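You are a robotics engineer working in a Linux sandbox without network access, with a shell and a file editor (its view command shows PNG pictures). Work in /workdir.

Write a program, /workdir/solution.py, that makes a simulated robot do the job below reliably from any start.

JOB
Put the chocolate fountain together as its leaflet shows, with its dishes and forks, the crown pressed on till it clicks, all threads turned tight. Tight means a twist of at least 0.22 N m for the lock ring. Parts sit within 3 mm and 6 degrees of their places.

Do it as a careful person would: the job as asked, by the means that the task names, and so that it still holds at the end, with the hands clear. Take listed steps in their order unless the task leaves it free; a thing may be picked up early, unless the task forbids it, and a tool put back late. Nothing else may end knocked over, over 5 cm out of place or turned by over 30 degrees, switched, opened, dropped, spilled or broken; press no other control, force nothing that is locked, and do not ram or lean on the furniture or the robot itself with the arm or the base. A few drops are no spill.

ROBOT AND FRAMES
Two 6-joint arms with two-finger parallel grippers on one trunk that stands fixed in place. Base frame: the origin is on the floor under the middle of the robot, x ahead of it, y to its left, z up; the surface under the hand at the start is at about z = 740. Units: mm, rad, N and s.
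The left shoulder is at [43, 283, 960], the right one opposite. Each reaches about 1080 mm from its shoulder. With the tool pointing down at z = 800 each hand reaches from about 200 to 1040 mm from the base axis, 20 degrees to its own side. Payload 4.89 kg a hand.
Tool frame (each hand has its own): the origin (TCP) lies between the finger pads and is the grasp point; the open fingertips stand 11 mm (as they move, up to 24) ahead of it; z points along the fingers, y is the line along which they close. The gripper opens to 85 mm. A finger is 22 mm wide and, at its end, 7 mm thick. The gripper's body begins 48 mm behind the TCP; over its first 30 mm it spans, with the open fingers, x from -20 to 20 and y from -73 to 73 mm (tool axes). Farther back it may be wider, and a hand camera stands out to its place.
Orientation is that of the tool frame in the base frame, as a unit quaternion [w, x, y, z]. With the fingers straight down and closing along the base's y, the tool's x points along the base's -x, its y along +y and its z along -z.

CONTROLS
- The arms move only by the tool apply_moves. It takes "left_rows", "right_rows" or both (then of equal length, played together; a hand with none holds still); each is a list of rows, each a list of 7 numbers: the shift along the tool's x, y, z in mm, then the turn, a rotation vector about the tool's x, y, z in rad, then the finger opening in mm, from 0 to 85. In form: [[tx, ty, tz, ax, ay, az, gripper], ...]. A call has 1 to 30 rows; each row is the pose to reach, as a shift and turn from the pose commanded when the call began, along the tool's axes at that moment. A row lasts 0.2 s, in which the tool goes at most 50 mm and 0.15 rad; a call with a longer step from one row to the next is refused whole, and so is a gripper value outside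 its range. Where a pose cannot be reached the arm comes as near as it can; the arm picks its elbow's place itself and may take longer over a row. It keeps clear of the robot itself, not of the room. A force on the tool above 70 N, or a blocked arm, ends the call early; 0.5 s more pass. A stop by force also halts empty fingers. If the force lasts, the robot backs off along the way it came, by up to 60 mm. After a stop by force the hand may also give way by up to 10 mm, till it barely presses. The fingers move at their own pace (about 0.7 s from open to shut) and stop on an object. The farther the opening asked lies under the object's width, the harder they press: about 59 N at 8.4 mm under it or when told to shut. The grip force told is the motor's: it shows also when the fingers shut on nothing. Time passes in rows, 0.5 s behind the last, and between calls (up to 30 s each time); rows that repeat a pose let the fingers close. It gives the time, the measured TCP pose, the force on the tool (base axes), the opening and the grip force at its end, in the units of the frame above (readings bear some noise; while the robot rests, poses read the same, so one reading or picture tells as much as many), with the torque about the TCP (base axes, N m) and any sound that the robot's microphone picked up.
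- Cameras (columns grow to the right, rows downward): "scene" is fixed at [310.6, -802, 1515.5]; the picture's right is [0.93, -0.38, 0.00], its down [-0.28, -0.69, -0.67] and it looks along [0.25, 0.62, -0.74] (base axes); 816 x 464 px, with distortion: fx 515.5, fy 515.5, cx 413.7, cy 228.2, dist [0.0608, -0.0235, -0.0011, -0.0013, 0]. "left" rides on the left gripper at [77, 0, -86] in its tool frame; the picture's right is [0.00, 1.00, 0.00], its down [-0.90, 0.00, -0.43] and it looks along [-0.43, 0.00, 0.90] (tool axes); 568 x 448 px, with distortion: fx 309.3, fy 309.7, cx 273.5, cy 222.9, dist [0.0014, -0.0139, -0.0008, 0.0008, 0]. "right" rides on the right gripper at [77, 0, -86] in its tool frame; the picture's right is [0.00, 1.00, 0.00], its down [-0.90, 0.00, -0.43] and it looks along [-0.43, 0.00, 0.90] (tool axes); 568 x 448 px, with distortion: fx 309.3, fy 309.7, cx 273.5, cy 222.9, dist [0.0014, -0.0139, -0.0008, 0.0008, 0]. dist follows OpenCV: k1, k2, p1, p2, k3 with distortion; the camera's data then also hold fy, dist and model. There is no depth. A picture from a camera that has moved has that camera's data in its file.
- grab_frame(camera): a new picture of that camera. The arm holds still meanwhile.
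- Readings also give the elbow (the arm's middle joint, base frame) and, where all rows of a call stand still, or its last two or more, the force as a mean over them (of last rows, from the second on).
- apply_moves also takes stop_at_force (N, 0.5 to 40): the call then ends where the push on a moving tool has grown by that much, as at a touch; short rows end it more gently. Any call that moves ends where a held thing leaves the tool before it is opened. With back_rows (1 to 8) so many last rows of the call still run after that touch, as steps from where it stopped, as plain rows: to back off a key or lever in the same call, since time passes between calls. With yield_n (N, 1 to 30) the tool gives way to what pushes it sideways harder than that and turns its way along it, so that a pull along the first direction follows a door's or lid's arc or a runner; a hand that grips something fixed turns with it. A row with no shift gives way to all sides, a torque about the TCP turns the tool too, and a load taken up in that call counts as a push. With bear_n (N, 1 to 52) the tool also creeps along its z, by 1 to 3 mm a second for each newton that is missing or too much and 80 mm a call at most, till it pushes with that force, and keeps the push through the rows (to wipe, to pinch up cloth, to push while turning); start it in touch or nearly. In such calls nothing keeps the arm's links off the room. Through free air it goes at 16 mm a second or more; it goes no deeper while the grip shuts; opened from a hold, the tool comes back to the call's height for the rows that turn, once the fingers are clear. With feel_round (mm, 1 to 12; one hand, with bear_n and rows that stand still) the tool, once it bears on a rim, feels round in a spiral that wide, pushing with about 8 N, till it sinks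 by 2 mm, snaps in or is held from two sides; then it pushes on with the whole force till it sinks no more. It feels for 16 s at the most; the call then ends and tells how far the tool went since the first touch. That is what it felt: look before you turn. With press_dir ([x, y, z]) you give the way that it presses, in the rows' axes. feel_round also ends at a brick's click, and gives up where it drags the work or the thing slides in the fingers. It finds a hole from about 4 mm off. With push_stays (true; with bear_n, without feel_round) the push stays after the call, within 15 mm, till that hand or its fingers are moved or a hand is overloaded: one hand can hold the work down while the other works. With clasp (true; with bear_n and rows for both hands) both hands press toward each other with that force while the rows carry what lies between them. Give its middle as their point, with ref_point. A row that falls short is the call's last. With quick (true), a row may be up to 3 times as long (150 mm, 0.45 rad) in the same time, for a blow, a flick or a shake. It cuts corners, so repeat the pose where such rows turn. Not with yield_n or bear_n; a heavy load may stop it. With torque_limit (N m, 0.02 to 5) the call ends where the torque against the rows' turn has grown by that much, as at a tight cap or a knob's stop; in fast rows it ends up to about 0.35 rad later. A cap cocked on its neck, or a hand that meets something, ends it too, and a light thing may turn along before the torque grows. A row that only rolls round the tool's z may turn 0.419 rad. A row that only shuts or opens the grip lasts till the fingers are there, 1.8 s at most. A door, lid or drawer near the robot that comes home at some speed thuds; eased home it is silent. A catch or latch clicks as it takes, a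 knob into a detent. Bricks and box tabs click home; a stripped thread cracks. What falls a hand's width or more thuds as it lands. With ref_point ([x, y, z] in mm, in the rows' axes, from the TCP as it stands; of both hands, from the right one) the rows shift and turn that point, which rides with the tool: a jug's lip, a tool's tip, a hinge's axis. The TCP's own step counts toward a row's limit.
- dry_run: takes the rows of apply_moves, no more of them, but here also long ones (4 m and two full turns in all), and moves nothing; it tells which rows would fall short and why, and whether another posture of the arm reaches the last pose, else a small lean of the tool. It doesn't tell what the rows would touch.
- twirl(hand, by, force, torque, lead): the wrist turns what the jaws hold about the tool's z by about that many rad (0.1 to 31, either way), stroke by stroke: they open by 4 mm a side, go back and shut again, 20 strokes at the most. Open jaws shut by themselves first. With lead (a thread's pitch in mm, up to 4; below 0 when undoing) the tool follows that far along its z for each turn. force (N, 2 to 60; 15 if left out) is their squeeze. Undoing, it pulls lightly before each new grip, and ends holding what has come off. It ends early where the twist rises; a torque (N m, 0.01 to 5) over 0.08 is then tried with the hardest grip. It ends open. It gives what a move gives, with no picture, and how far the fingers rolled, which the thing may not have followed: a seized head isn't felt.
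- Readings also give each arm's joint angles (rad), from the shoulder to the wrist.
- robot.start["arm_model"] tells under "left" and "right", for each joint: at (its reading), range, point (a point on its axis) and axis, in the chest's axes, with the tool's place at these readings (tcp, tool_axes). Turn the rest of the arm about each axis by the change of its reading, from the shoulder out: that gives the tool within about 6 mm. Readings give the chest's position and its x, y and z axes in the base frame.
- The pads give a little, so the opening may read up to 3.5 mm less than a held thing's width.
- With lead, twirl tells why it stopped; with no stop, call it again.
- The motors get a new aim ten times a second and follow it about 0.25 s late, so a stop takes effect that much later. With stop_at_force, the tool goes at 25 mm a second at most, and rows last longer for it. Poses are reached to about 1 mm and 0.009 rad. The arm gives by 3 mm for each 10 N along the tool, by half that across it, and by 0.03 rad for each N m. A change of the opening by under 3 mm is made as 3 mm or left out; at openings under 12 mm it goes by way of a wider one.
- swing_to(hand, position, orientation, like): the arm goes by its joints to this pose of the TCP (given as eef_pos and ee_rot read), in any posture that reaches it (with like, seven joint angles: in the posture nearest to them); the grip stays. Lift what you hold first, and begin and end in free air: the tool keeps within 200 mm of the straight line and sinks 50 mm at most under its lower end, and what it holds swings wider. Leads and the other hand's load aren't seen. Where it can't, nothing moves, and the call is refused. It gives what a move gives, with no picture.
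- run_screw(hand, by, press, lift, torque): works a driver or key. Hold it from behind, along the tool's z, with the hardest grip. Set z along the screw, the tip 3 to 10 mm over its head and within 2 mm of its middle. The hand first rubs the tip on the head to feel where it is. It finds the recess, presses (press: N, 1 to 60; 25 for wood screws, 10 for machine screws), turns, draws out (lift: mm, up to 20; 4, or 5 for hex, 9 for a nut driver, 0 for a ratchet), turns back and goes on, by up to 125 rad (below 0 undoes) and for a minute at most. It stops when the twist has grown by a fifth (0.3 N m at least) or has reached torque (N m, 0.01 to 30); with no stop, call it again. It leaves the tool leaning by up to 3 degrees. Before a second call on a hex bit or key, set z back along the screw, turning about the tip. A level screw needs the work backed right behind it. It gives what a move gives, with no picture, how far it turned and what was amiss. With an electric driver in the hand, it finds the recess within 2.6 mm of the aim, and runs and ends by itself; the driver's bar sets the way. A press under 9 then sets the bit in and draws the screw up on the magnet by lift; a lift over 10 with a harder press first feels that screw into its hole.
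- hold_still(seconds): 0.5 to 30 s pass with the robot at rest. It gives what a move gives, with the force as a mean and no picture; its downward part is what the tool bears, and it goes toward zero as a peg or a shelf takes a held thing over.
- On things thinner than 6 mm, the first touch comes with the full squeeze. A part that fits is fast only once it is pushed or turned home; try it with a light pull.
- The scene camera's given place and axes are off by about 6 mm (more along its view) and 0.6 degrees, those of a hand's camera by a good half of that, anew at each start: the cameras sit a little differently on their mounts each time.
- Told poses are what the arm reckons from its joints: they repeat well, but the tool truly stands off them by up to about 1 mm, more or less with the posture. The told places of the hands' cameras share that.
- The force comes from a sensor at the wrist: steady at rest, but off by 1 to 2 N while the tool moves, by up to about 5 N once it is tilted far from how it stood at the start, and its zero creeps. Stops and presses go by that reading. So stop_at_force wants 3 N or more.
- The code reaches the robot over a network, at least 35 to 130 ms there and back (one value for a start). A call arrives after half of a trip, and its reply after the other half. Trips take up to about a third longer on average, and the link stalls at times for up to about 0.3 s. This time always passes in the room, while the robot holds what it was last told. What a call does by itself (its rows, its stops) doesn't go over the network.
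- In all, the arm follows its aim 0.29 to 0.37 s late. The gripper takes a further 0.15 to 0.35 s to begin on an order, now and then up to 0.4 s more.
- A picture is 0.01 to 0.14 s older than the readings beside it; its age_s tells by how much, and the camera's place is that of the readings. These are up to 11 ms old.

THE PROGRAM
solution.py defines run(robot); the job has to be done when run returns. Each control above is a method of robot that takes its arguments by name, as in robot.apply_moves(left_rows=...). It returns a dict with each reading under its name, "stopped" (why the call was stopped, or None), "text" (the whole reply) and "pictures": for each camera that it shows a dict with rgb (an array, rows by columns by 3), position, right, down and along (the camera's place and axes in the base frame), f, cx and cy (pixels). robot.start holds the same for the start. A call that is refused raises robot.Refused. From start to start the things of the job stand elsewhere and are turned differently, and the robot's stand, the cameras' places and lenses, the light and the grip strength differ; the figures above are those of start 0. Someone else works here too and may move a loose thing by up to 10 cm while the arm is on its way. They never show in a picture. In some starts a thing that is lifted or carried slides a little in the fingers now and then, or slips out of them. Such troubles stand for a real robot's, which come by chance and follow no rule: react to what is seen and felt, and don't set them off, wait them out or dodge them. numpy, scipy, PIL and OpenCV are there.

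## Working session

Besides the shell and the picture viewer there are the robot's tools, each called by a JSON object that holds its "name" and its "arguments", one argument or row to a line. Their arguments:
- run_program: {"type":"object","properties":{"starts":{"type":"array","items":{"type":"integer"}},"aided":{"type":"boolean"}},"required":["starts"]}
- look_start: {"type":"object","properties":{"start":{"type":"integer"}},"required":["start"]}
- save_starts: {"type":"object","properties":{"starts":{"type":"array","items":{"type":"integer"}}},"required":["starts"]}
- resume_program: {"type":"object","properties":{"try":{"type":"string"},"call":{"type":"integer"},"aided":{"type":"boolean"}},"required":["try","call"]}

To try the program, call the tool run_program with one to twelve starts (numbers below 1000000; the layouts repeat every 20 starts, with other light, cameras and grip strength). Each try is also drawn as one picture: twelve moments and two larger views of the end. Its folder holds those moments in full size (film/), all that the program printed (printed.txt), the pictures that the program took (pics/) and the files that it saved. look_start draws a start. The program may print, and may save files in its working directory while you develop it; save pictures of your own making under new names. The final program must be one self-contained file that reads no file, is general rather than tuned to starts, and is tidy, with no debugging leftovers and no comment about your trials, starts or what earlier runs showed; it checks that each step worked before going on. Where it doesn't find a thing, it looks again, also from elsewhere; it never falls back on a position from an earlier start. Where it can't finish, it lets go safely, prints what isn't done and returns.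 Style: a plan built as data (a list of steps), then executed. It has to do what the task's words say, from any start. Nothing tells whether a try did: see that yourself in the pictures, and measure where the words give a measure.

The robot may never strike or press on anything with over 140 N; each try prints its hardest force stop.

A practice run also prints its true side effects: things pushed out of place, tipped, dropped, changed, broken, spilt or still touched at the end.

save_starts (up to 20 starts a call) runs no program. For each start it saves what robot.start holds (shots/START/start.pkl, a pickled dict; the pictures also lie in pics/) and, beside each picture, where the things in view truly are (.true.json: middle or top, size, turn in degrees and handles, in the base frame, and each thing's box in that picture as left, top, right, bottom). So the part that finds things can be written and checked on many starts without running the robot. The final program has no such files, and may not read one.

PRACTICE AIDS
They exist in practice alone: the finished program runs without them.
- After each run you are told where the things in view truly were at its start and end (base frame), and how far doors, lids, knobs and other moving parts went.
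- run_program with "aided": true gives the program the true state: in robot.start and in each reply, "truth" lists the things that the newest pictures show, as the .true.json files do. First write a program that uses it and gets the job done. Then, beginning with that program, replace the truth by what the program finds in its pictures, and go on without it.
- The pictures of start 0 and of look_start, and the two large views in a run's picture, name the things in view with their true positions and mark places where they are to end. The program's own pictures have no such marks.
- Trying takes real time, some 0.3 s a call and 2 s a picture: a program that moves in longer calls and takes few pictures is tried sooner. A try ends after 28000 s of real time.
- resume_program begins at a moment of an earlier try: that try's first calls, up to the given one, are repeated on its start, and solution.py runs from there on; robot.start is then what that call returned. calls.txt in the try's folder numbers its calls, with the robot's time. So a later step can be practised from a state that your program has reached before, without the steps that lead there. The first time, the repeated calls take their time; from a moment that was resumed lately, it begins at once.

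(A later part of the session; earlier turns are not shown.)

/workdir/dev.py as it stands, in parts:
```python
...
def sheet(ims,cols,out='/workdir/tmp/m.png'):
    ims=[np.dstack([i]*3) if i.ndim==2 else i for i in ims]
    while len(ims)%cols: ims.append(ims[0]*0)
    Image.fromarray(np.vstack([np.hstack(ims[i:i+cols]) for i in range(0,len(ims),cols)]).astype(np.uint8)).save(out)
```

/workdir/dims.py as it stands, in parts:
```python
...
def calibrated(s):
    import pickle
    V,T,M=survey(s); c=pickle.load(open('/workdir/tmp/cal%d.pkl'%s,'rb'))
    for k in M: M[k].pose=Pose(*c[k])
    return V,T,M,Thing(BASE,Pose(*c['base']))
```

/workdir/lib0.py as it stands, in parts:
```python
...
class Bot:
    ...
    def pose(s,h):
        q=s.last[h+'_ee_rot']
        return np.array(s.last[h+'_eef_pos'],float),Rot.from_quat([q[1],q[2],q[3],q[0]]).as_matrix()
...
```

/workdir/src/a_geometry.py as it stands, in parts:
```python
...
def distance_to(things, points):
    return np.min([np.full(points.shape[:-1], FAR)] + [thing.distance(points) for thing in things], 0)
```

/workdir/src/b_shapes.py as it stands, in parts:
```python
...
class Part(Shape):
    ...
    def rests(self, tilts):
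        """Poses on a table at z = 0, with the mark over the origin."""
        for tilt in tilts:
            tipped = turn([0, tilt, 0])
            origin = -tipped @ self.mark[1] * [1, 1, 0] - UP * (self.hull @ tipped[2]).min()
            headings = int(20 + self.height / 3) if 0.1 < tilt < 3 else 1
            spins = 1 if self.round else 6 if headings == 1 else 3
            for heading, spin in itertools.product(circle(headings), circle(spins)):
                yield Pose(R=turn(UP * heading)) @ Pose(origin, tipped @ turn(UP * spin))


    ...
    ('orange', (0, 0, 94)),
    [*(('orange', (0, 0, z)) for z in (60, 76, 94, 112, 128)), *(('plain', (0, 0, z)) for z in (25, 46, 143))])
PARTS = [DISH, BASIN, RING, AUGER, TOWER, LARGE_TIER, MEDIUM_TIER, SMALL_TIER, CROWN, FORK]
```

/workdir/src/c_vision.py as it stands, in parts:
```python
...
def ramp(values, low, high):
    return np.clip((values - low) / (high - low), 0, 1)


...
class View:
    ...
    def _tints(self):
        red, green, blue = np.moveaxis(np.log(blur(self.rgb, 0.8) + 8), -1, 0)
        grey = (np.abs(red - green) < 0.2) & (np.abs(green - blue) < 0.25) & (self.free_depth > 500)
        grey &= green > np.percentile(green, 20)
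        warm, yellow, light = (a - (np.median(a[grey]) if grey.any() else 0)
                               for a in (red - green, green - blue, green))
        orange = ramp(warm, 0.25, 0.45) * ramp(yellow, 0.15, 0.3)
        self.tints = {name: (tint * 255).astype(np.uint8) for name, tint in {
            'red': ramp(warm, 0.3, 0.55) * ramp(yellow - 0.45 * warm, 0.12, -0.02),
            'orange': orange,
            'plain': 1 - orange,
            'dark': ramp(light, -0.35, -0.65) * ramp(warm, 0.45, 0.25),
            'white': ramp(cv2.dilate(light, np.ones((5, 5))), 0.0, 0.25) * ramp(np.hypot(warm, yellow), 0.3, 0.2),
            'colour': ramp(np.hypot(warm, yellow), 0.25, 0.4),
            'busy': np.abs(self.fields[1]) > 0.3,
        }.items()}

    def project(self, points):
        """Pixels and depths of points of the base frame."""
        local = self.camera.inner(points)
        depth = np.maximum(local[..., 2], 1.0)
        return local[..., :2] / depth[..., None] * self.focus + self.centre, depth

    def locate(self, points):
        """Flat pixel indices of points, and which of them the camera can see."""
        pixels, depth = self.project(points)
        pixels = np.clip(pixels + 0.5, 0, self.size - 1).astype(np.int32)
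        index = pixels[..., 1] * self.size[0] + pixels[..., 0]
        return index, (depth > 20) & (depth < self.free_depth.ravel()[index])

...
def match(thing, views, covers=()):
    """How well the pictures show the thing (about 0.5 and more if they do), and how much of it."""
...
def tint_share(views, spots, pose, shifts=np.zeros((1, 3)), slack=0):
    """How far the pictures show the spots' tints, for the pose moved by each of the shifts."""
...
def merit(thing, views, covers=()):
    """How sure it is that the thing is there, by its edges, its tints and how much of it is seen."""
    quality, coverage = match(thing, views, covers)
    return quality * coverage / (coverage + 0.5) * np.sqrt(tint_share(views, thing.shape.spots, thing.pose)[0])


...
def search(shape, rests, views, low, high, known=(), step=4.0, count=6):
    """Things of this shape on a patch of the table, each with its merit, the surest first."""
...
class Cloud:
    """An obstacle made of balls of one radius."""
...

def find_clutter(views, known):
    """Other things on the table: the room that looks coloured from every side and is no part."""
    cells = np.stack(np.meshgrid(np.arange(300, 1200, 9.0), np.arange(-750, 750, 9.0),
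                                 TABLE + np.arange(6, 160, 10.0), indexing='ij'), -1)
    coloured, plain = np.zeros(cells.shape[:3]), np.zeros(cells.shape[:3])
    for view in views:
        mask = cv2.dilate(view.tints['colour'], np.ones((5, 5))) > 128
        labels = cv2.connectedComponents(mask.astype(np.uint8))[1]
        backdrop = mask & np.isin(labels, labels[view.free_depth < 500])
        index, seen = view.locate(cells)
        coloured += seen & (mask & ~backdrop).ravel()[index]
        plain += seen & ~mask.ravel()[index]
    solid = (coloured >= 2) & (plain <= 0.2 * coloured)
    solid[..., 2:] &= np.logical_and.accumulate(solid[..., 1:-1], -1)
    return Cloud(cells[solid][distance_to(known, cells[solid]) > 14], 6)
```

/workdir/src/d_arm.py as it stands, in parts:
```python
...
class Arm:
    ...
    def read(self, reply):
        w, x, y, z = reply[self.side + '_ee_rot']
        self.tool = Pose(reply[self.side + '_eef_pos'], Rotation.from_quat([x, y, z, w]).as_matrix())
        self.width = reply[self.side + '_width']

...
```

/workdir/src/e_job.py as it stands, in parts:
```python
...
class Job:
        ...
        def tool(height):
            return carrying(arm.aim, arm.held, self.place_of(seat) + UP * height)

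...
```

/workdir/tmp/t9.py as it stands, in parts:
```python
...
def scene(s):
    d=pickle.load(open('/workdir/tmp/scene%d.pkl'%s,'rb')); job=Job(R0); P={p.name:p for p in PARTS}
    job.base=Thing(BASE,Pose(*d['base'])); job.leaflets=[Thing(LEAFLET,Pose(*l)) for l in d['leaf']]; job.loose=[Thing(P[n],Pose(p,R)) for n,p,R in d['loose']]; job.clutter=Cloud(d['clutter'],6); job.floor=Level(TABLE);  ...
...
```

```bash
cd /workdir; cat build.py devtail.py py dev.py; cat tmp/t8.py tmp/t9.py
```

```text
import glob,sys
s=''.join(open(f).read() for f in sorted(glob.glob('/workdir/src/*.py')))
if 'final' in sys.argv: s=''.join(l for l in s.splitlines(True) if not l.rstrip().endswith('#dev'))
else: s+=open('/workdir/devtail.py').read()
open('/workdir/solution.py','w').write(s); compile(s,'solution.py','exec'); print(len(s.splitlines()),'lines')


# ======== development aids
import pickle, time as _time
np.set_printoptions(precision=1, suppress=True, linewidth=220, legacy='1.25')
_D = {'truth': None, 'n': 0, 'job': None, 'last': {}, 'clock': 0, 'log': [], 'save': True}
_NAMES = {'dish': 'dip dish', 'basin': 'steel basin', 'auger': 'plastic auger', 'tower': 'steel tower', 'crown': 'fountain crown', 'fork': 'dipping fork'}
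def watch(job): _D['job'] = job
def said(arm, reply, options):
    _D['clock'] = reply['clock']
    extra = [l[:260] for l in reply['text'].split('\n') if l and not l.startswith(('left', 'right', 'chest', 'clock'))]
    extra = [e.replace("the commanded pose now lies on the row's line, as far along as the tool got", '') for e in extra]
    if extra: print('    said t=%.0f' % reply['clock'], arm.tool.p, 'w', arm.width, 'F', reply[arm.side + '_force'], extra)
def shot(arm, view, reply):
    _D['truth'] = reply.get('truth'); _D['n'] += 1; view.n = _D['n']
    job = _D['job']
    _D['log'].append(dict(n=view.n, side=arm.side, tool=(arm.tool.p, arm.tool.R), width=arm.width, mount=(arm.mount.pose.p, arm.mount.pose.R), truth=_D['truth'],
        held=arm.held and (arm.held.shape.name, arm.held.pose.p, arm.held.pose.R), things=[(getattr(t.shape, 'name', 'base' if t.shape is BASE else 'leaflet'), t.pose.p, t.pose.R) for t in job.things]))
    pickle.dump(_D['log'], open('log.pkl', 'wb'))
    for thing in job.loose:
        t = _true(thing)
        if t and len([u for u in _D['truth'] if u['name'] == t['name']]) == thing.shape.count and length(thing.middle - t['centre']) > 6 and not getattr(thing, 'told', 0):
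            thing.told = 1; print('    TRUTH elsewhere', t['name'], t['centre'], t['tilt'], 'believed', thing.middle, 'pic', view.n, 'tool', arm.tool.p)
def _true(thing):
    name = getattr(thing.shape, 'name', 'fountain base'); name = _NAMES.get(name, name)
    L = [t for t in _D['truth'] or [] if t['name'] == name]
    return min(L, key=lambda t: length(thing.middle - t['centre'])) if L else None
def note(*a, show=None, check=None):
    if check is not None and _true(check):
        t = _true(check); a += ('| err', check.middle - t['centre'], 'tilt', t['tilt'], round(np.degrees(check.pose.lean), 1))
    if show and _D['save']:
        v, things = show; sc = 1.0; im = v.rgb.astype(np.uint8).copy()
        for k, t in enumerate(things):
            for p in v.project(v.edges_of(t, things)[0])[0][::2]: cv2.circle(im, tuple(np.round(p * 4).astype(int)), 2, (0, 255, 0) if k == 0 else (0, 160, 255), -1, cv2.LINE_AA, 2)
        cv2.imwrite('ov%03d_%s.jpg' % (v.n, a[0]), im[::-1, ::-1, ::-1]); a += ('#%d' % v.n,)
    print('   ', *a, flush=True)
#!/bin/bash
PYTHONPATH=/workdir:$PYTHONPATH exec python3 "$@"
# offline helpers
import json,glob,sys,time,os
import numpy as np, cv2
from PIL import Image
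np.set_printoptions(precision=2,suppress=True,linewidth=200)
exec(''.join(open(f).read() for f in sorted(glob.glob('/workdir/src/*.py')))+open('/workdir/devtail.py').read())
_D['save']=False
_c,_s=np.cos(0.444),np.sin(0.444)
NOM=Pose([76.8,0,-85.5],np.array([[0,1,0],[-_c,0,-_s],[-_s,0,_c]]).T)
def picture(path):
    c=json.load(open(path.replace('.png','.json'))); c['rgb']=np.array(Image.open(path).convert('RGB')); return c
def view(path,mount,opening=85):
    c=picture(path); cam=Pose(c['position'],turn(turn_vector(np.array([c['right'],c['down'],c['along']]).T)))
    v=View(c,cam@NOM.inverse(),opening,mount); v.path=path; return v
def survey(s):
    d=glob.glob('/workdir/runs/0[01][09]_start%d'%(100+s))[0]
    F=[f for f in sorted(glob.glob(d+'/pics/*.png')) if '000_' not in f]
    M={'left':Mount(),'right':Mount()}
    V=[view(f,M['left' if 'left' in f else 'right']) for f in F]
    T={}
    for tag,w,tr in json.load(open(d+'/seen.json')):
        for t in tr or []: T[(t['name'],tuple(t['centre']))]=t
    return V,list(T.values()),M
def overlay(v,things,sc=1.0,covers=(),mask=False,crop=None):
    im=v.rgb.astype(np.uint8).copy()
    if mask: im[v.free_depth<500]=im[v.free_depth<500]//2+np.array([0,0,70],np.uint8)
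    im=cv2.resize(im,None,fx=sc,fy=sc,interpolation=cv2.INTER_CUBIC); c=None
    for t in things:
        P,_,_=v.edges_of(t,[x for x in covers if x is not t])
        for p in v.project(P)[0]: cv2.circle(im,tuple(np.round(((p+.5)*sc-.5)*4).astype(int)),2,(0,255,0),-1,cv2.LINE_AA,2)
    if crop:
        m=(v.project(things[0].middle)[0]+.5)*sc; im=cv2.getRectSubPix(im,(crop,crop),(float(m[0]),float(m[1])))
    return im[::-1,::-1]
def sheet(ims,cols,out='/workdir/tmp/m.png'):
    ims=[np.dstack([i]*3) if i.ndim==2 else i for i in ims]
    while len(ims)%cols: ims.append(ims[0]*0)
    Image.fromarray(np.vstack([np.hstack(ims[i:i+cols]) for i in range(0,len(ims),cols)]).astype(np.uint8)).save(out)
# offline survey + planning on the recorded layouts
from dims import *
import pickle, dev
NM={'dip dish':DISH,'steel basin':BASIN,'lock ring':RING,'plastic auger':AUGER,'steel tower':TOWER,'large tier':LARGE_TIER,'medium tier':MEDIUM_TIER,'small tier':SMALL_TIER,'fountain crown':CROWN,'dipping fork':FORK}
class R0:
    start=pickle.load(open('/workdir/shots/0/start.pkl','rb'))
if __name__=='__main__':
  for s in map(int,sys.argv[1:]):
    V,T,M,b=calibrated(s); job=Job(R0); t0=time.time(); L=[]
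    dev.note=lambda *a,**k:L.append(a)
    raw=[view(v.path,Mount()) for v in V[8:12]]; b0=job.find_base(raw); job.base=b
    job.find_leaflets(raw); n0=len(job.leaflets); L=[l for l in L if l[0]!='leaflet']
    job.find_leaflets(V); t1=time.time(); job.find_parts(PARTS,V,*TABLE_CORNERS); t2=time.time(); job.clutter=find_clutter(V,job.things)
    bad=[]
    for t in T:
        if t['name'] in NM:
            e=min([length(x.middle-t['centre']) for x in job.loose if x.shape is NM[t['name']]]+[999])
            if e>2.5: bad.append((t['name'],round(e,1)))
    print(s,L[0][1][:2],'%.0f'%length(b0.pose.p-b.pose.p),'leaf',n0,[(l[1],l[2][:2].round()) for l in L if l[0]=='leaflet' and l[3]],max([l[1] for l in L if l[0]=='leaflet' and not l[3]]+[0]),'low',[l[1:3] for l in L if l[0]=='found'][-3:],'BAD',bad,'clutter',job.clutter.tree.n,'t %.0f %.0f %.0f'%(t1-t0,t2-t1,time.time()-t2),flush=True)
    pickle.dump(dict(base=(b.pose.p,b.pose.R),leaf=[(t.pose.p,t.pose.R) for t in job.leaflets],loose=[(t.shape.name,t.pose.p,t.pose.R) for t in job.loose],clutter=job.clutter.tree.data),open('/workdir/tmp/scene%d.pkl'%s,'wb'))
from t8 import *
def scene(s):
    d=pickle.load(open('/workdir/tmp/scene%d.pkl'%s,'rb')); job=Job(R0); P={p.name:p for p in PARTS}
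    job.base=Thing(BASE,Pose(*d['base'])); job.leaflets=[Thing(LEAFLET,Pose(*l)) for l in d['leaf']]; job.loose=[Thing(P[n],Pose(p,R)) for n,p,R in d['loose']]; job.clutter=Cloud(d['clutter'],6); job.floor=Level(TABLE); return job
if __name__=='__main__':
  ims=[]
  for s in map(int,sys.argv[1:]):
    V,T,M,b=calibrated(s); job=scene(s)
    for v in (V[0],V[9],V[11]):
        im=np.ascontiguousarray(overlay(v,job.things)[::-1,::-1]); px=v.project(job.clutter.tree.data[:-2])[0]
        for p in px: cv2.circle(im,tuple(p.astype(int).clip(-999,999)),1,(255,0,255),-1)
        ims.append(im[::-1,::-1])
  sheet(ims,3)
```

```bash
cd /workdir; cat dims.py | head -40; ls tmp | head -80; ls runs; cd tmp; time ../py t9.py 0 7
```

```text
# offline joint fit of profile vertices over many (pose, views, mount) blocks
from dev import *
def attribute(shape,L,extra=()):
    """rows: d local point / d params (n,3,k), names"""
    names=[];cols=[]
    n=len(L); owner=np.argmin([np.abs(s.distance(L)) if isinstance(s,Solid) else np.abs(s.distance(L))+0.0 for s in shape.solids],0)
    def add(name,v):
        if name not in names: names.append(name); cols.append(np.zeros((n,3)))
        cols[names.index(name)]+=v
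    for nm,(r,z,at) in extra:
        d=L[:,:2]-at; m=(abs(length(d)-r)<.05)&(abs(L[:,2]-z)<.05); owner[m]=-1; m=m[:,None]
        add(nm+' r',np.c_[unit(d),np.zeros(n)]*m); add(nm+' z',UP*m)
        if any(at): add(nm+' x',np.array([np.sign(at[0]),0,0])*m); add(nm+' y',np.array([0,1,0])*m)
    for k,s in enumerate(shape.solids):
        if not isinstance(s,Solid): continue
        tag='s%d'%(min(k,4)); m=(owner==k)[:,None]
        d=L[:,:2]-s.at; e=np.sign(d)*np.maximum(abs(d)-s.core,0); rz=np.c_[length(e),L[:,2]]; out=np.c_[unit(e),np.zeros(n)]
        off=rz[:,None]-s.starts; t=np.clip((off*s.spans).sum(2)/(s.spans**2).sum(1),0,1); seg=length(off-t[...,None]*s.spans).argmin(1); t=t[np.arange(n),seg]
        for i,(r,z) in enumerate(s.starts):
            if r==0: continue
            w=((seg==i)*(1-t)+(seg==(i-1)%len(s.starts))*t)[:,None]*m
            add('%s (%g,%g) r'%(tag,r,z),out*w); add('%s (%g,%g) z'%(tag,r,z),UP*w)
        for a in (0,1):
            if s.core[a]: add(tag+' core%d'%a,np.eye(3)[a]*np.sign(d[:,a:a+1])*m)
        if s.at.any(): add(tag+' atx',np.array([np.sign(s.at[0]),0,0])*m); add(tag+' aty',np.array([0,1,0])*m)
    return np.stack(cols,2),names
def joint(blocks,extra=(),reach=2,mount=True,sig=1.0,spread=[5,5,1e-3,1e-6,1e-6,.1]):
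    """blocks: iterable of (thing, views)"""
    data=[]
    for th,V in blocks:
        A=[];B=[];y=[]
        for v in V:
            P,D,_=v.edges_of(th)
            if len(P)<10: continue
            cam=v.camera; N,off,ok=v.nearest_edges(v.project(P)[0],v.tangents(P,D),reach)
            loc=cam.inner(P); sc=N*v.focus; sl=np.c_[sc,-(sc*loc[:,:2]).sum(1)/loc[:,2]]/loc[:,2:]; W=sl@cam.R.T
            G,names=attribute(th.shape,th.pose.inner(P),extra)
            A.append(np.einsum('ni,nik->nk',W@th.pose.R,G)[ok]); B.append(np.c_[W,np.cross(P-th.middle,W),-sl,-np.cross(loc,sl)][ok]); y.append(off[ok])
        if A: data.append([np.vstack(A),np.vstack(B),np.concatenate(y),np.r_[np.zeros(6),V[0].mount.pose.p,turn_vector(V[0].mount.pose.R)]*mount])
    k=len(names); x=np.zeros(k); Z=[np.zeros(12) for _ in data]
a0.png
a1.png
a2.png
a3.png
a4.png
a5.png
a6.png
a7.png
a8.png
cal0.pkl
cal1.pkl
cal10.pkl
cal11.pkl
cal12.pkl
cal13.pkl
cal14.pkl
cal15.pkl
cal16.pkl
cal17.pkl
cal18.pkl
cal19.pkl
cal2.pkl
cal3.pkl
cal4.pkl
cal5.pkl
cal6.pkl
cal7.pkl
cal8.pkl
cal9.pkl
found0.pkl
found12.pkl
found13.pkl
found7.pkl
idx8.json
m.png
m2.png
m3.png
mounts.py
o1
o2
scene0.pkl
scene12.pkl
scene13.pkl
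scene7.pkl
scenes0.png
scenes12.png
scenes16.png
scenes4.png
scenes8.png
t1.py
t2.py
t3.py
t4.py
t5.py
t6.py
t7.py
t8.py
t9.py
002_start2
003_start2
004_start3
005_start0
006_start0
007_start0
008_start0
009_start100
009_start101
009_start102
009_start103
009_start104
009_start105
009_start106
009_start107
009_start108
009_start109
010_start110
010_start111
010_start112
010_start113
010_start114
010_start115
010_start116
010_start117
010_start118
010_start119
real	0m5.356s
user	0m4.951s
sys	0m0.534s
```

View /workdir/tmp/m.png

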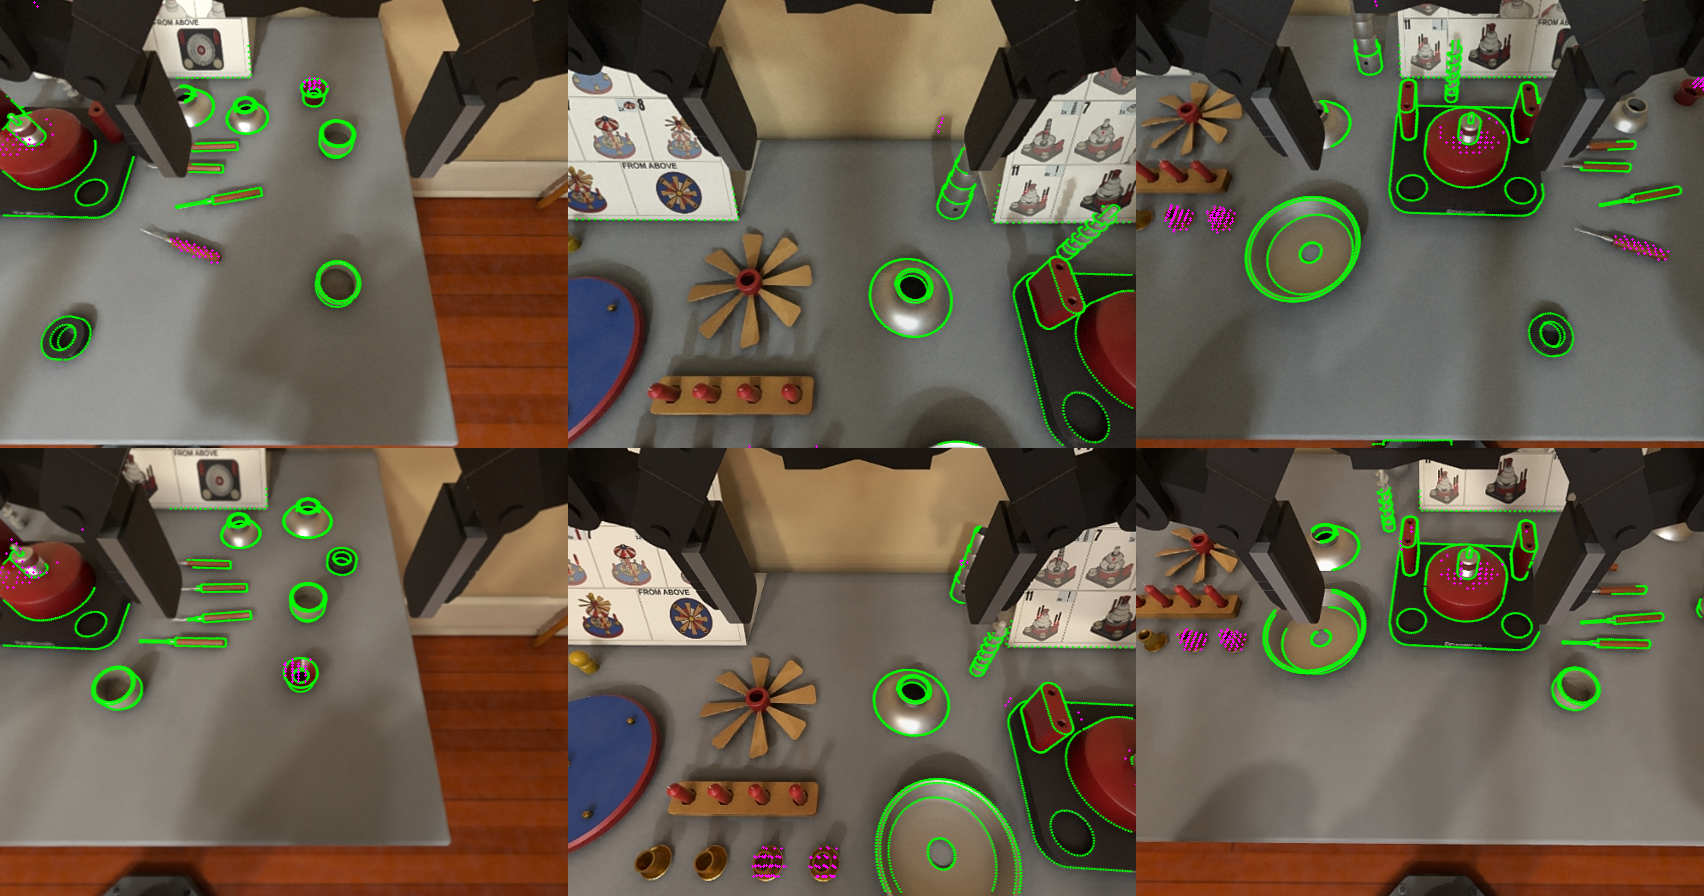

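View /workdir/start0/pics/000_scene.png

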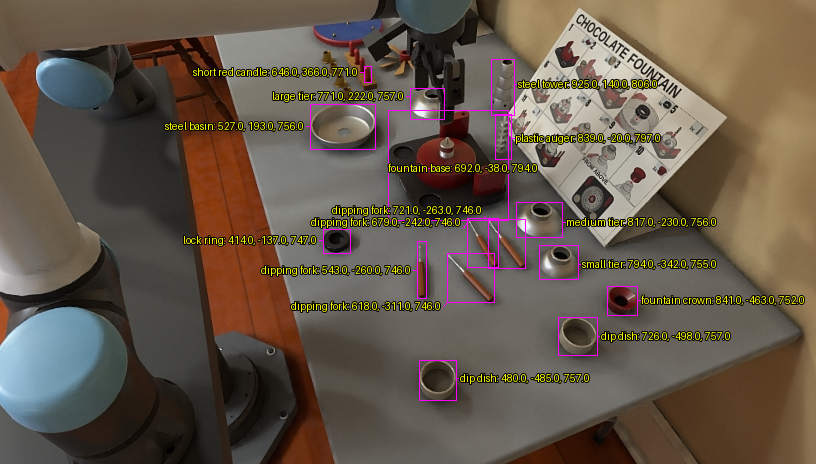

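```bash
cd /workdir; sed -n 40,100p dims.py; cat > tmp/t10.py <<'E'
from t9 import *
s=int(sys.argv[1]); V,T,M,b=calibrated(s); job=scene(s)
print(len(V)); 
for v in V: print(v.path[-16:], v.tool.p)
t0=time.time()
f=search(FORK,list(FORK.rests(FORK.tilts)),V,*TABLE_CORNERS,[job.base]+job.leaflets,count=15)
for sc,t in f: print(round(sc,2),t.middle,t.pose.axis,match(t,V),tint_share(V,FORK.spots,t.pose))
print(time.time()-t0)
sheet([V[i].tints['colour'][::-1,::-1] for i in (8,9,10,11,0,1)],3)
E
cd tmp; ../py t10.py 0
```

```text
    k=len(names); x=np.zeros(k); Z=[np.zeros(12) for _ in data]
    sp=np.r_[spread,np.array([2,2,2,.004,.004,.004])*(1 if mount else 1e-4)]
    for it in range(8):
        H=np.eye(k)/sig**2; g=np.zeros(k); S=[]; cnt=np.zeros(k)
        for (A,B,y,m0),z in zip(data,Z):
            w=(0.05/(1+((y-A@x-B@z)/0.5)**2))[:,None]
            Hb=np.linalg.inv(B.T@(B*w)+np.diag(sp**-2.)); C=A.T@(B*w); gb=B.T@(y*w[:,0])-m0/sp**2
            H+=A.T@(A*w)-C@Hb@C.T; g+=A.T@(y*w[:,0])-C@Hb@gb; S.append((Hb,C,gb)); cnt+=(A!=0).sum(0)
        x=np.linalg.solve(H,g); Z=[Hb@(gb-C.T@x) for Hb,C,gb in S]
    sd=np.sqrt(np.diag(np.linalg.inv(H)))
    print('  '.join('%s %+.2f(%.2f)'%(n_,a,b) for n_,a,b,c in zip(names,x,sd,cnt) if c>20 and b<0.8*sig))
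    print('median res',np.median(np.abs(np.concatenate([y-A@x-B@z for (A,B,y,_),z in zip(data,Z)]))))
    if mount: Ms=np.array([z[6:]+d[3][6:] for z,d in zip(Z,data)])*[1,1,1,1e3,1e3,1e3]; print('mount mean',Ms.mean(0),'sd',Ms.std(0))
def calibrated(s):
    import pickle
    V,T,M=survey(s); c=pickle.load(open('/workdir/tmp/cal%d.pkl'%s,'rb'))
    for k in M: M[k].pose=Pose(*c[k])
    return V,T,M,Thing(BASE,Pose(*c['base']))
16
cs/004_right.png [ 450.1 -429.7 1080.2]
cs/008_right.png [ 699.5 -429.5 1079.5]
cs/012_right.png [ 699.7 -130.  1080.1]
cs/015_right.png [ 449.7 -130.3 1079.5]
cs/019_right.png [541.2 -38.3 950.2]
cs/022_right.png [692.  -37.9 950.5]
cs/026_right.png [692.  -37.8 950.2]
cs/031_right.png [691.9 -38.  950.6]
ics/036_left.png [ 449.5  290.  1079.9]
ics/039_left.png [ 699.8  290.5 1079.5]
ics/043_left.png [ 699.2   20.2 1079.8]
ics/046_left.png [ 449.2   20.1 1079.4]
ics/050_left.png [540.8 -37.2 949.8]
ics/053_left.png [691.  -37.3 950.2]
ics/057_left.png [692.  -37.6 949.8]
ics/062_left.png [691.3 -37.6 950. ]
0.45 [ 677.4 -242.8  746.3] [-0. -1. -0.] (0.48531794054123295, 10.455042128037963) [1.]
0.45 [ 719.5 -263.7  746.3] [ 0. -1. -0.] (0.47350775091727343, 10.101954845898113) [1.]
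0.32 [ 722.2 -320.2  746.3] [-0.  1. -0.] (0.34297416143239867, 9.039400513995448) [1.]
0.32 [ 618.  -310.9  746.3] [ 0.2 -1.  -0. ] (0.33750393321956146, 8.325700280112045) [1.]
0.32 [ 675.8 -299.3  746.3] [ 0.  1. -0.] (0.3413169485945826, 9.053724167946491) [0.9]
0.3 [ 718.6 -249.5  746.3] [ 0.1 -1.  -0. ] (0.3598242520246278, 10.203225231646472) [0.7]
0.3 [292.3  60.4 746.3] [ 0. -1.  0.] (0.4415325707868095, 1.025972208026521) [1.]
0.29 [ 630.6 -365.7  746.3] [-0.2  1.  -0. ] (0.31542761019136767, 6.385113780025284) [1.]
0.29 [ 542.7 -260.7  746.3] [-0.4 -0.9 -0. ] (0.32308343917140653, 6.338235294117648) [0.9]
0.29 [ 677.7 -258.8  746.3] [-0.1 -1.  -0. ] (0.3520684994518821, 10.27461992047708) [0.7]
0.25 [ 721.9 -307.4  746.3] [-0.1  1.  -0. ] (0.3164013838714384, 9.38716667307372) [0.7]
0.25 [ 522.6 -312.1  746.3] [ 0.3  0.9 -0. ] (0.2940852166959701, 4.557266009852217) [0.9]
0.22 [ 622.3 -328.2  746.3] [ 0.2 -1.  -0. ] (0.2750827220768974, 7.603068176423111) [0.8]
0.2 [ 292.7 -115.3  746.3] [-0. -1.  0.] (0.4487131793428101, 0.4108406323154213) [1.]
0.16 [ 297.1 -286.7  746.3] [-0.1  1.  -0. ] (0.24037230334767204, 1.1610451895544893) [0.9]
13.21519136428833
```

View /workdir/tmp/m.png

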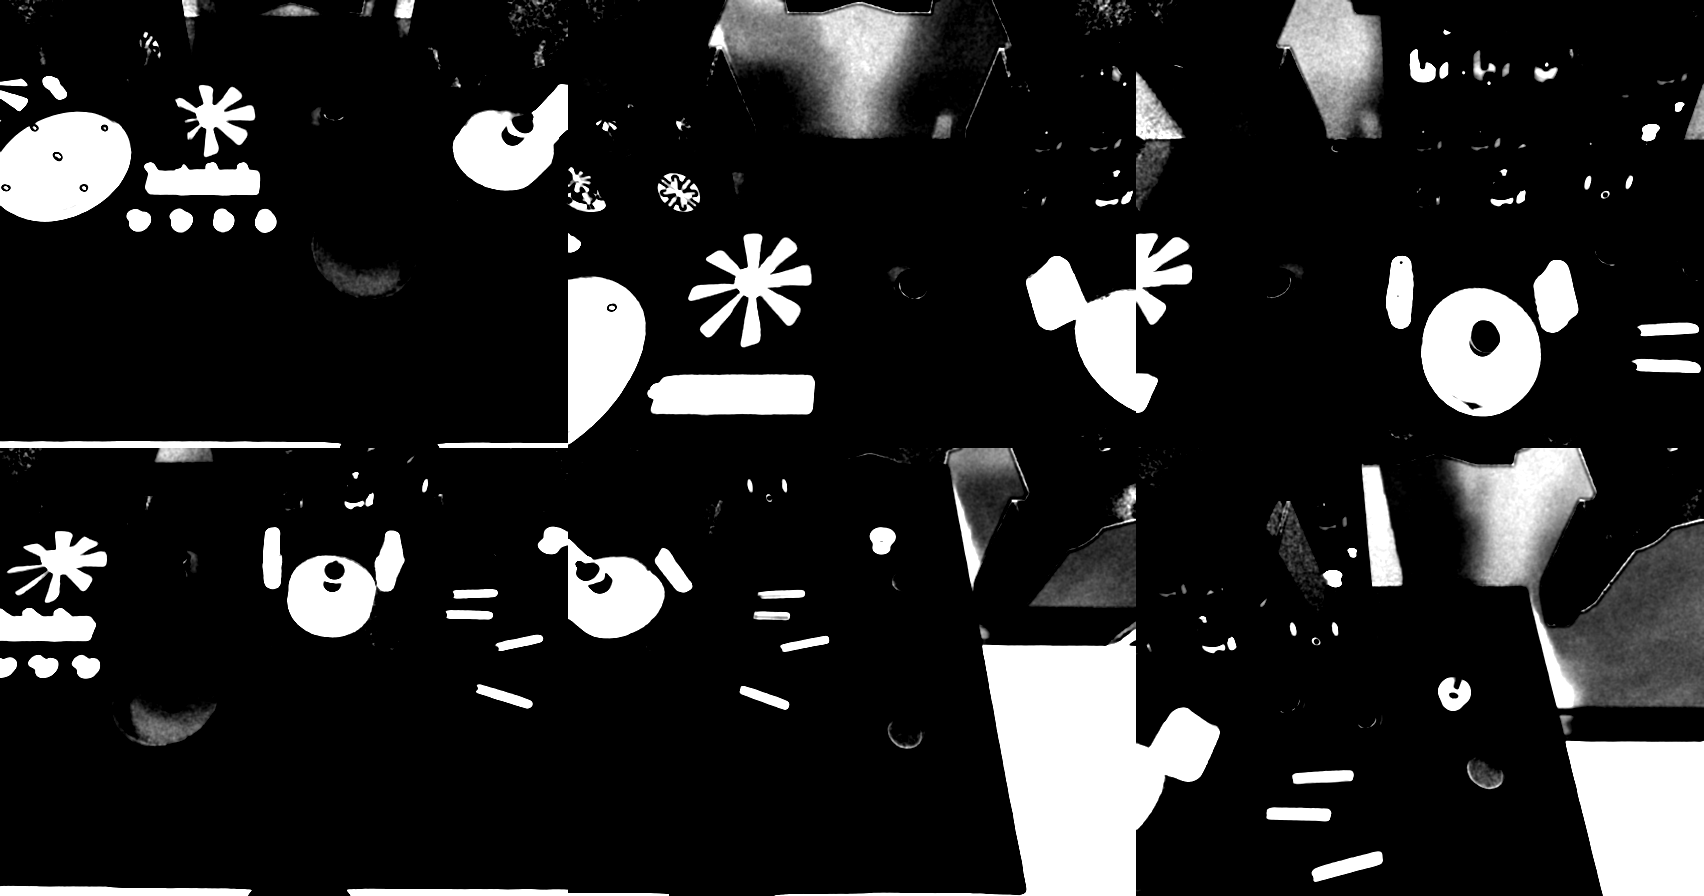

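```bash
cd /workdir; cat tmp/idx8.json | head -c 1500; echo; cat > tmp/t11.py <<'E'
from t9 import *
ims=[]
for s in (0,3,7,12):
    V,T,M,b=calibrated(s)
    F=[t for t in T if t['name']=='dipping fork']
    c=np.mean([t['centre'] for t in F],0); print(s,[(t['centre'],t.get('turn'),t.get('size')) for t in F])
    for v in (V[0],V[1],V[2]):
        p=v.project(c)[0]; im=cv2.getRectSubPix(v.rgb,(190,150),(float(p[0]),float(p[1])))
        ims.append(cv2.resize(im,None,fx=2.6,fy=2.6,interpolation=cv2.INTER_CUBIC).clip(0,255)[::-1,::-1])
sheet(ims,3)
E
cd tmp; ../py t11.py
```

```text
{"right cal": ["runs/008_start0/pics/006_right.png", "runs/008_start0/pics/009_right.png", "runs/008_start0/pics/013_right.png", "runs/008_start0/pics/017_right.png", "runs/008_start0/pics/020_right.png", "runs/008_start0/pics/024_right.png", "runs/008_start0/pics/028_right.png", "runs/008_start0/pics/031_right.png"], "left cal": ["runs/008_start0/pics/037_left.png", "runs/008_start0/pics/040_left.png", "runs/008_start0/pics/044_left.png", "runs/008_start0/pics/048_left.png", "runs/008_start0/pics/051_left.png", "runs/008_start0/pics/055_left.png", "runs/008_start0/pics/059_left.png", "runs/008_start0/pics/062_left.png"], "truth": ["runs/008_start0/pics/068_right.png", "runs/008_start0/pics/127_right.png", "runs/008_start0/pics/183_right.png", "runs/008_start0/pics/237_right.png", "runs/008_start0/pics/290_right.png", "runs/008_start0/pics/343_left.png", "runs/008_start0/pics/395_left.png", "runs/008_start0/pics/436_left.png"], "right dip dish table": ["runs/008_start0/pics/074_right.png", "runs/008_start0/pics/080_right.png", "runs/008_start0/pics/086_right.png"], "right dip dish held": ["runs/008_start0/pics/094_right.png"], "right dip dish up": ["runs/008_start0/pics/101_right.png"], "dup":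 ["runs/008_start0/pics/105_left.png", "runs/008_start0/pics/161_left.png", "runs/008_start0/pics/216_left.png", "runs/008_start0/pics/270_left.png", "runs/008_start0/pics/322_left.png", "runs/008_start0/pics/375_right.png", "runs/008_start0/pics/416_right.png", "runs/008_start0/pics/457
0 [([543.0, -260.0, 746.0], None, [13.0, 13.0, 132.0]), ([618.0, -311.0, 746.0], None, [13.0, 13.0, 132.0]), ([679.0, -242.0, 746.0], None, [13.0, 13.0, 132.0]), ([721.0, -263.0, 746.0], None, [13.0, 13.0, 132.0])]
3 [([619.0, -285.0, 746.0], None, [13.0, 13.0, 132.0]), ([684.0, -278.0, 746.0], None, [13.0, 13.0, 132.0]), ([728.0, -252.0, 746.0], None, [13.0, 13.0, 132.0]), ([777.0, -251.0, 746.0], None, [13.0, 13.0, 132.0])]
7 [([628.0, -255.0, 746.0], None, [13.0, 13.0, 132.0]), ([673.0, -292.0, 746.0], None, [13.0, 13.0, 132.0]), ([735.0, -281.0, 746.0], None, [13.0, 13.0, 132.0]), ([791.0, -249.0, 746.0], None, [13.0, 13.0, 132.0])]
12 [([627.0, -250.0, 746.0], None, [13.0, 13.0, 132.0]), ([669.0, -244.0, 746.0], None, [13.0, 13.0, 132.0]), ([845.0, -141.0, 746.0], None, [13.0, 13.0, 132.0]), ([731.0, -232.0, 746.0], None, [13.0, 13.0, 132.0])]
```

View /workdir/tmp/m.png

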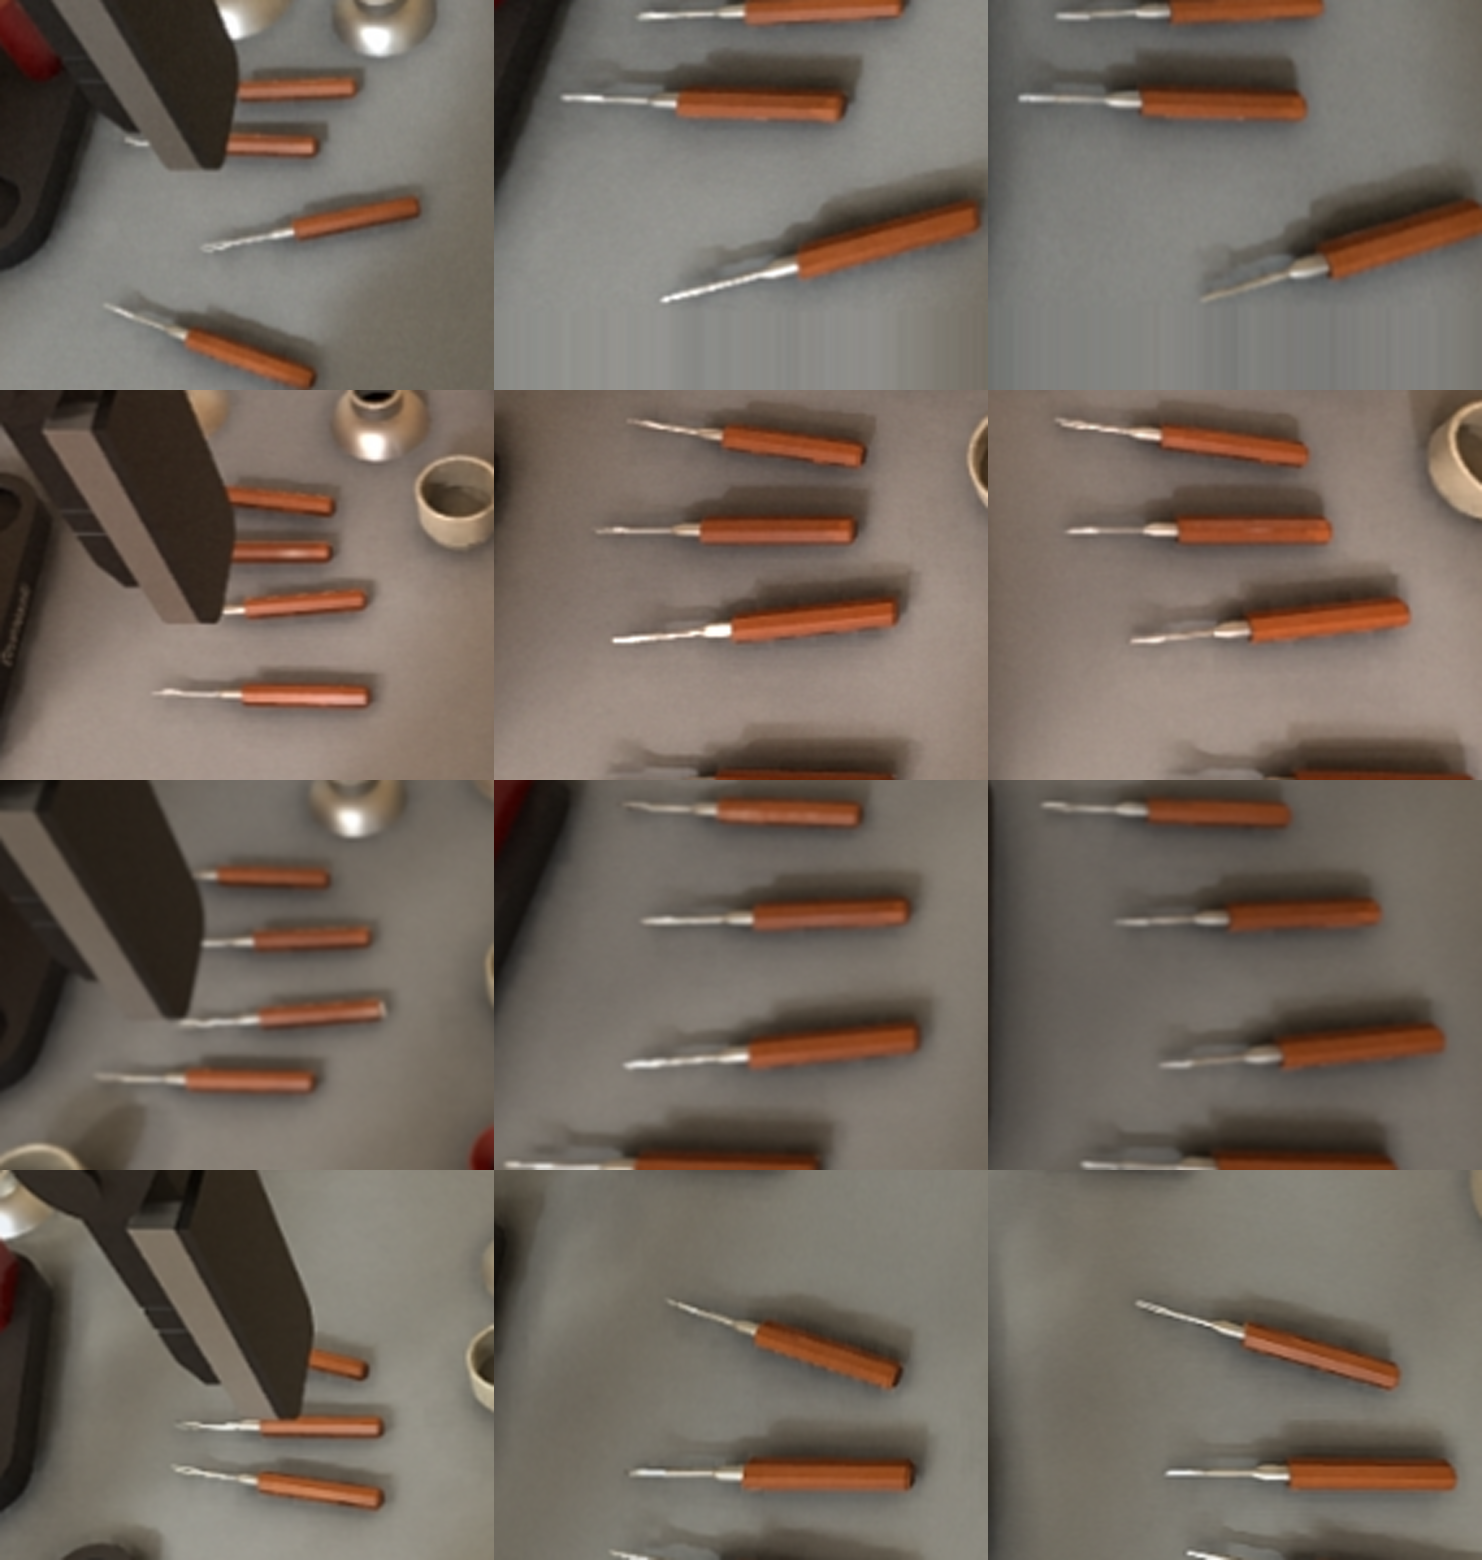

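```bash
cd /workdir; python3 - <<'E'
import re
p='src/b_shapes.py'; s=open(p).read()
s=s.replace("""    [*(('orange', (0, 0, z)) for z in (60, 76, 94, 112, 128)), *(('plain', (0, 0, z)) for z in (25, 46, 143))])""",
"""    [*(('orange', (0, 0, z)) for z in (60, 82, 106, 128)), *(('gleam', (0, 0, z)) for z in (10, 30, 50)),
     *(('plain', spot) for spot in ((0, -16, 94), (0, 16, 94), (0, 0, 143)))])""")
s=s.replace("headings = int(20 + self.height / 3)","headings = int(20 + self.height * 0.7)")
open(p,'w').write(s)
p='src/c_vision.py'; s=open(p).read()
s=s.replace("""            'colour': ramp(""","""            'gleam': cv2.dilate(ramp(cv2.morphologyEx(light, cv2.MORPH_TOPHAT, np.ones((13, 13))), 0.08, 0.2),
                                np.ones((3, 3))),
            'colour': ramp(""")
s=s.replace("* np.sqrt(tint_share(views, thing.shape.spots, thing.pose)[0])","* tint_share(views, thing.shape.spots, thing.pose)[0]")
old=s[s.index("def find_clutter"):]
new='''def find_clutter(views, known):
    """Other things on the table: the room that looks coloured from every side and is no part."""
    cells = np.stack(np.meshgrid(np.arange(330, 1200, 9.0), np.arange(-750, 750, 9.0),
                                 TABLE + np.arange(6, 160, 10.0), indexing='ij'), -1)
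    coloured, plain = np.zeros(cells.shape[:3]), np.zeros(cells.shape[:3])
    for view in views:
        mask = cv2.dilate(view.tints['colour'], np.ones((5, 5))) > 128
        index, seen = view.locate(cells)
        coloured += seen & mask.ravel()[index]
        plain += seen & ~mask.ravel()[index]
    solid = (coloured >= 2) & (plain <= 0.2 * coloured)
    solid[solid] = distance_to(known, cells[solid]) > 14
    return Cloud(cells[np.logical_and.accumulate(solid, -1)], 6)

'''
s=s.replace(old,new)
open(p,'w').write(s)
E
cd tmp; ../py t10.py 0 | tail -16; ../py t8.py 0 7;  ../py t9.py 0 7
```

```text
0.44 [ 719.4 -262.9  746.3] [ 0.1 -1.  -0. ] (0.48196678066602716, 10.119261628474602) [0.9]
0.43 [ 677.4 -242.6  746.3] [-0. -1. -0.] (0.4858624096862824, 10.480324613913668) [0.9]
0.34 [ 541.5 -260.2  746.3] [-0.3 -0.9 -0. ] (0.421119207839327, 6.249945401889569) [0.9]
0.33 [ 617.4 -310.7  746.3] [ 0.2 -1.  -0. ] (0.4080297576568914, 8.252100840336134) [0.9]
0.3 [292.4  64.1 746.3] [ 0. -1.  0.] (0.44238950602863886, 1.036050649768104) [1.]
0.29 [292.6   4.9 746.3] [-0.  1.  0.] (0.43512366112353806, 1.0869673284967565) [1.]
0.28 [ 676.7 -259.6  746.3] [-0. -1. -0.] (0.36270471606999827, 10.262747983278615) [0.8]
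0.25 [ 675.8 -299.   746.3] [ 0.  1. -0.] (0.34362203601030916, 9.062190952253452) [0.8]
0.24 [ 722.3 -319.9  746.3] [-0.1  1.  -0. ] (0.3436162473045654, 9.030857452037838) [0.7]
0.22 [ 630.6 -365.6  746.3] [-0.2  1.  -0. ] (0.31616027628344673, 6.385113780025284) [0.7]
0.22 [ 621.4 -327.7  746.3] [ 0.2 -1.  -0. ] (0.2965383429167858, 7.604472297393534) [0.8]
0.22 [ 718.5 -245.2  746.3] [ 0.1 -1.  -0. ] (0.3284094182141449, 10.22152530292231) [0.7]
0.21 [ 676.8 -286.9  746.3] [-0.  1.  0.] (0.32282962838827256, 9.523119548443878) [0.7]
0.16 [ 522.8 -311.6  746.3] [ 0.3  0.9 -0. ] (0.2922215472582077, 4.575123152709359) [0.6]
0.15 [ 292.1 -237.4  746.3] [ 0.1  1.  -0. ] (0.26463043914775664, 0.6448333824403109) [1.]
16.76898455619812
0 [0.39, 0.07] 2 leaf 2 [(0.48, array([ 895., -132.])), (0.3, array([896., 702.]))] 0.31 low [('fork', 0.33), ('auger', 0.28), ('tower', 0.26)] BAD [] clutter 2154 t 12 49 0
7 [0.35, 0.09] 3 leaf 2 [(0.56, array([ 946., -165.]))] 0.34 low [('fork', 0.31), ('auger', 0.24), ('tower', 0.22)] BAD [('steel tower', 2.5)] clutter 5799 t 8 46 0
```

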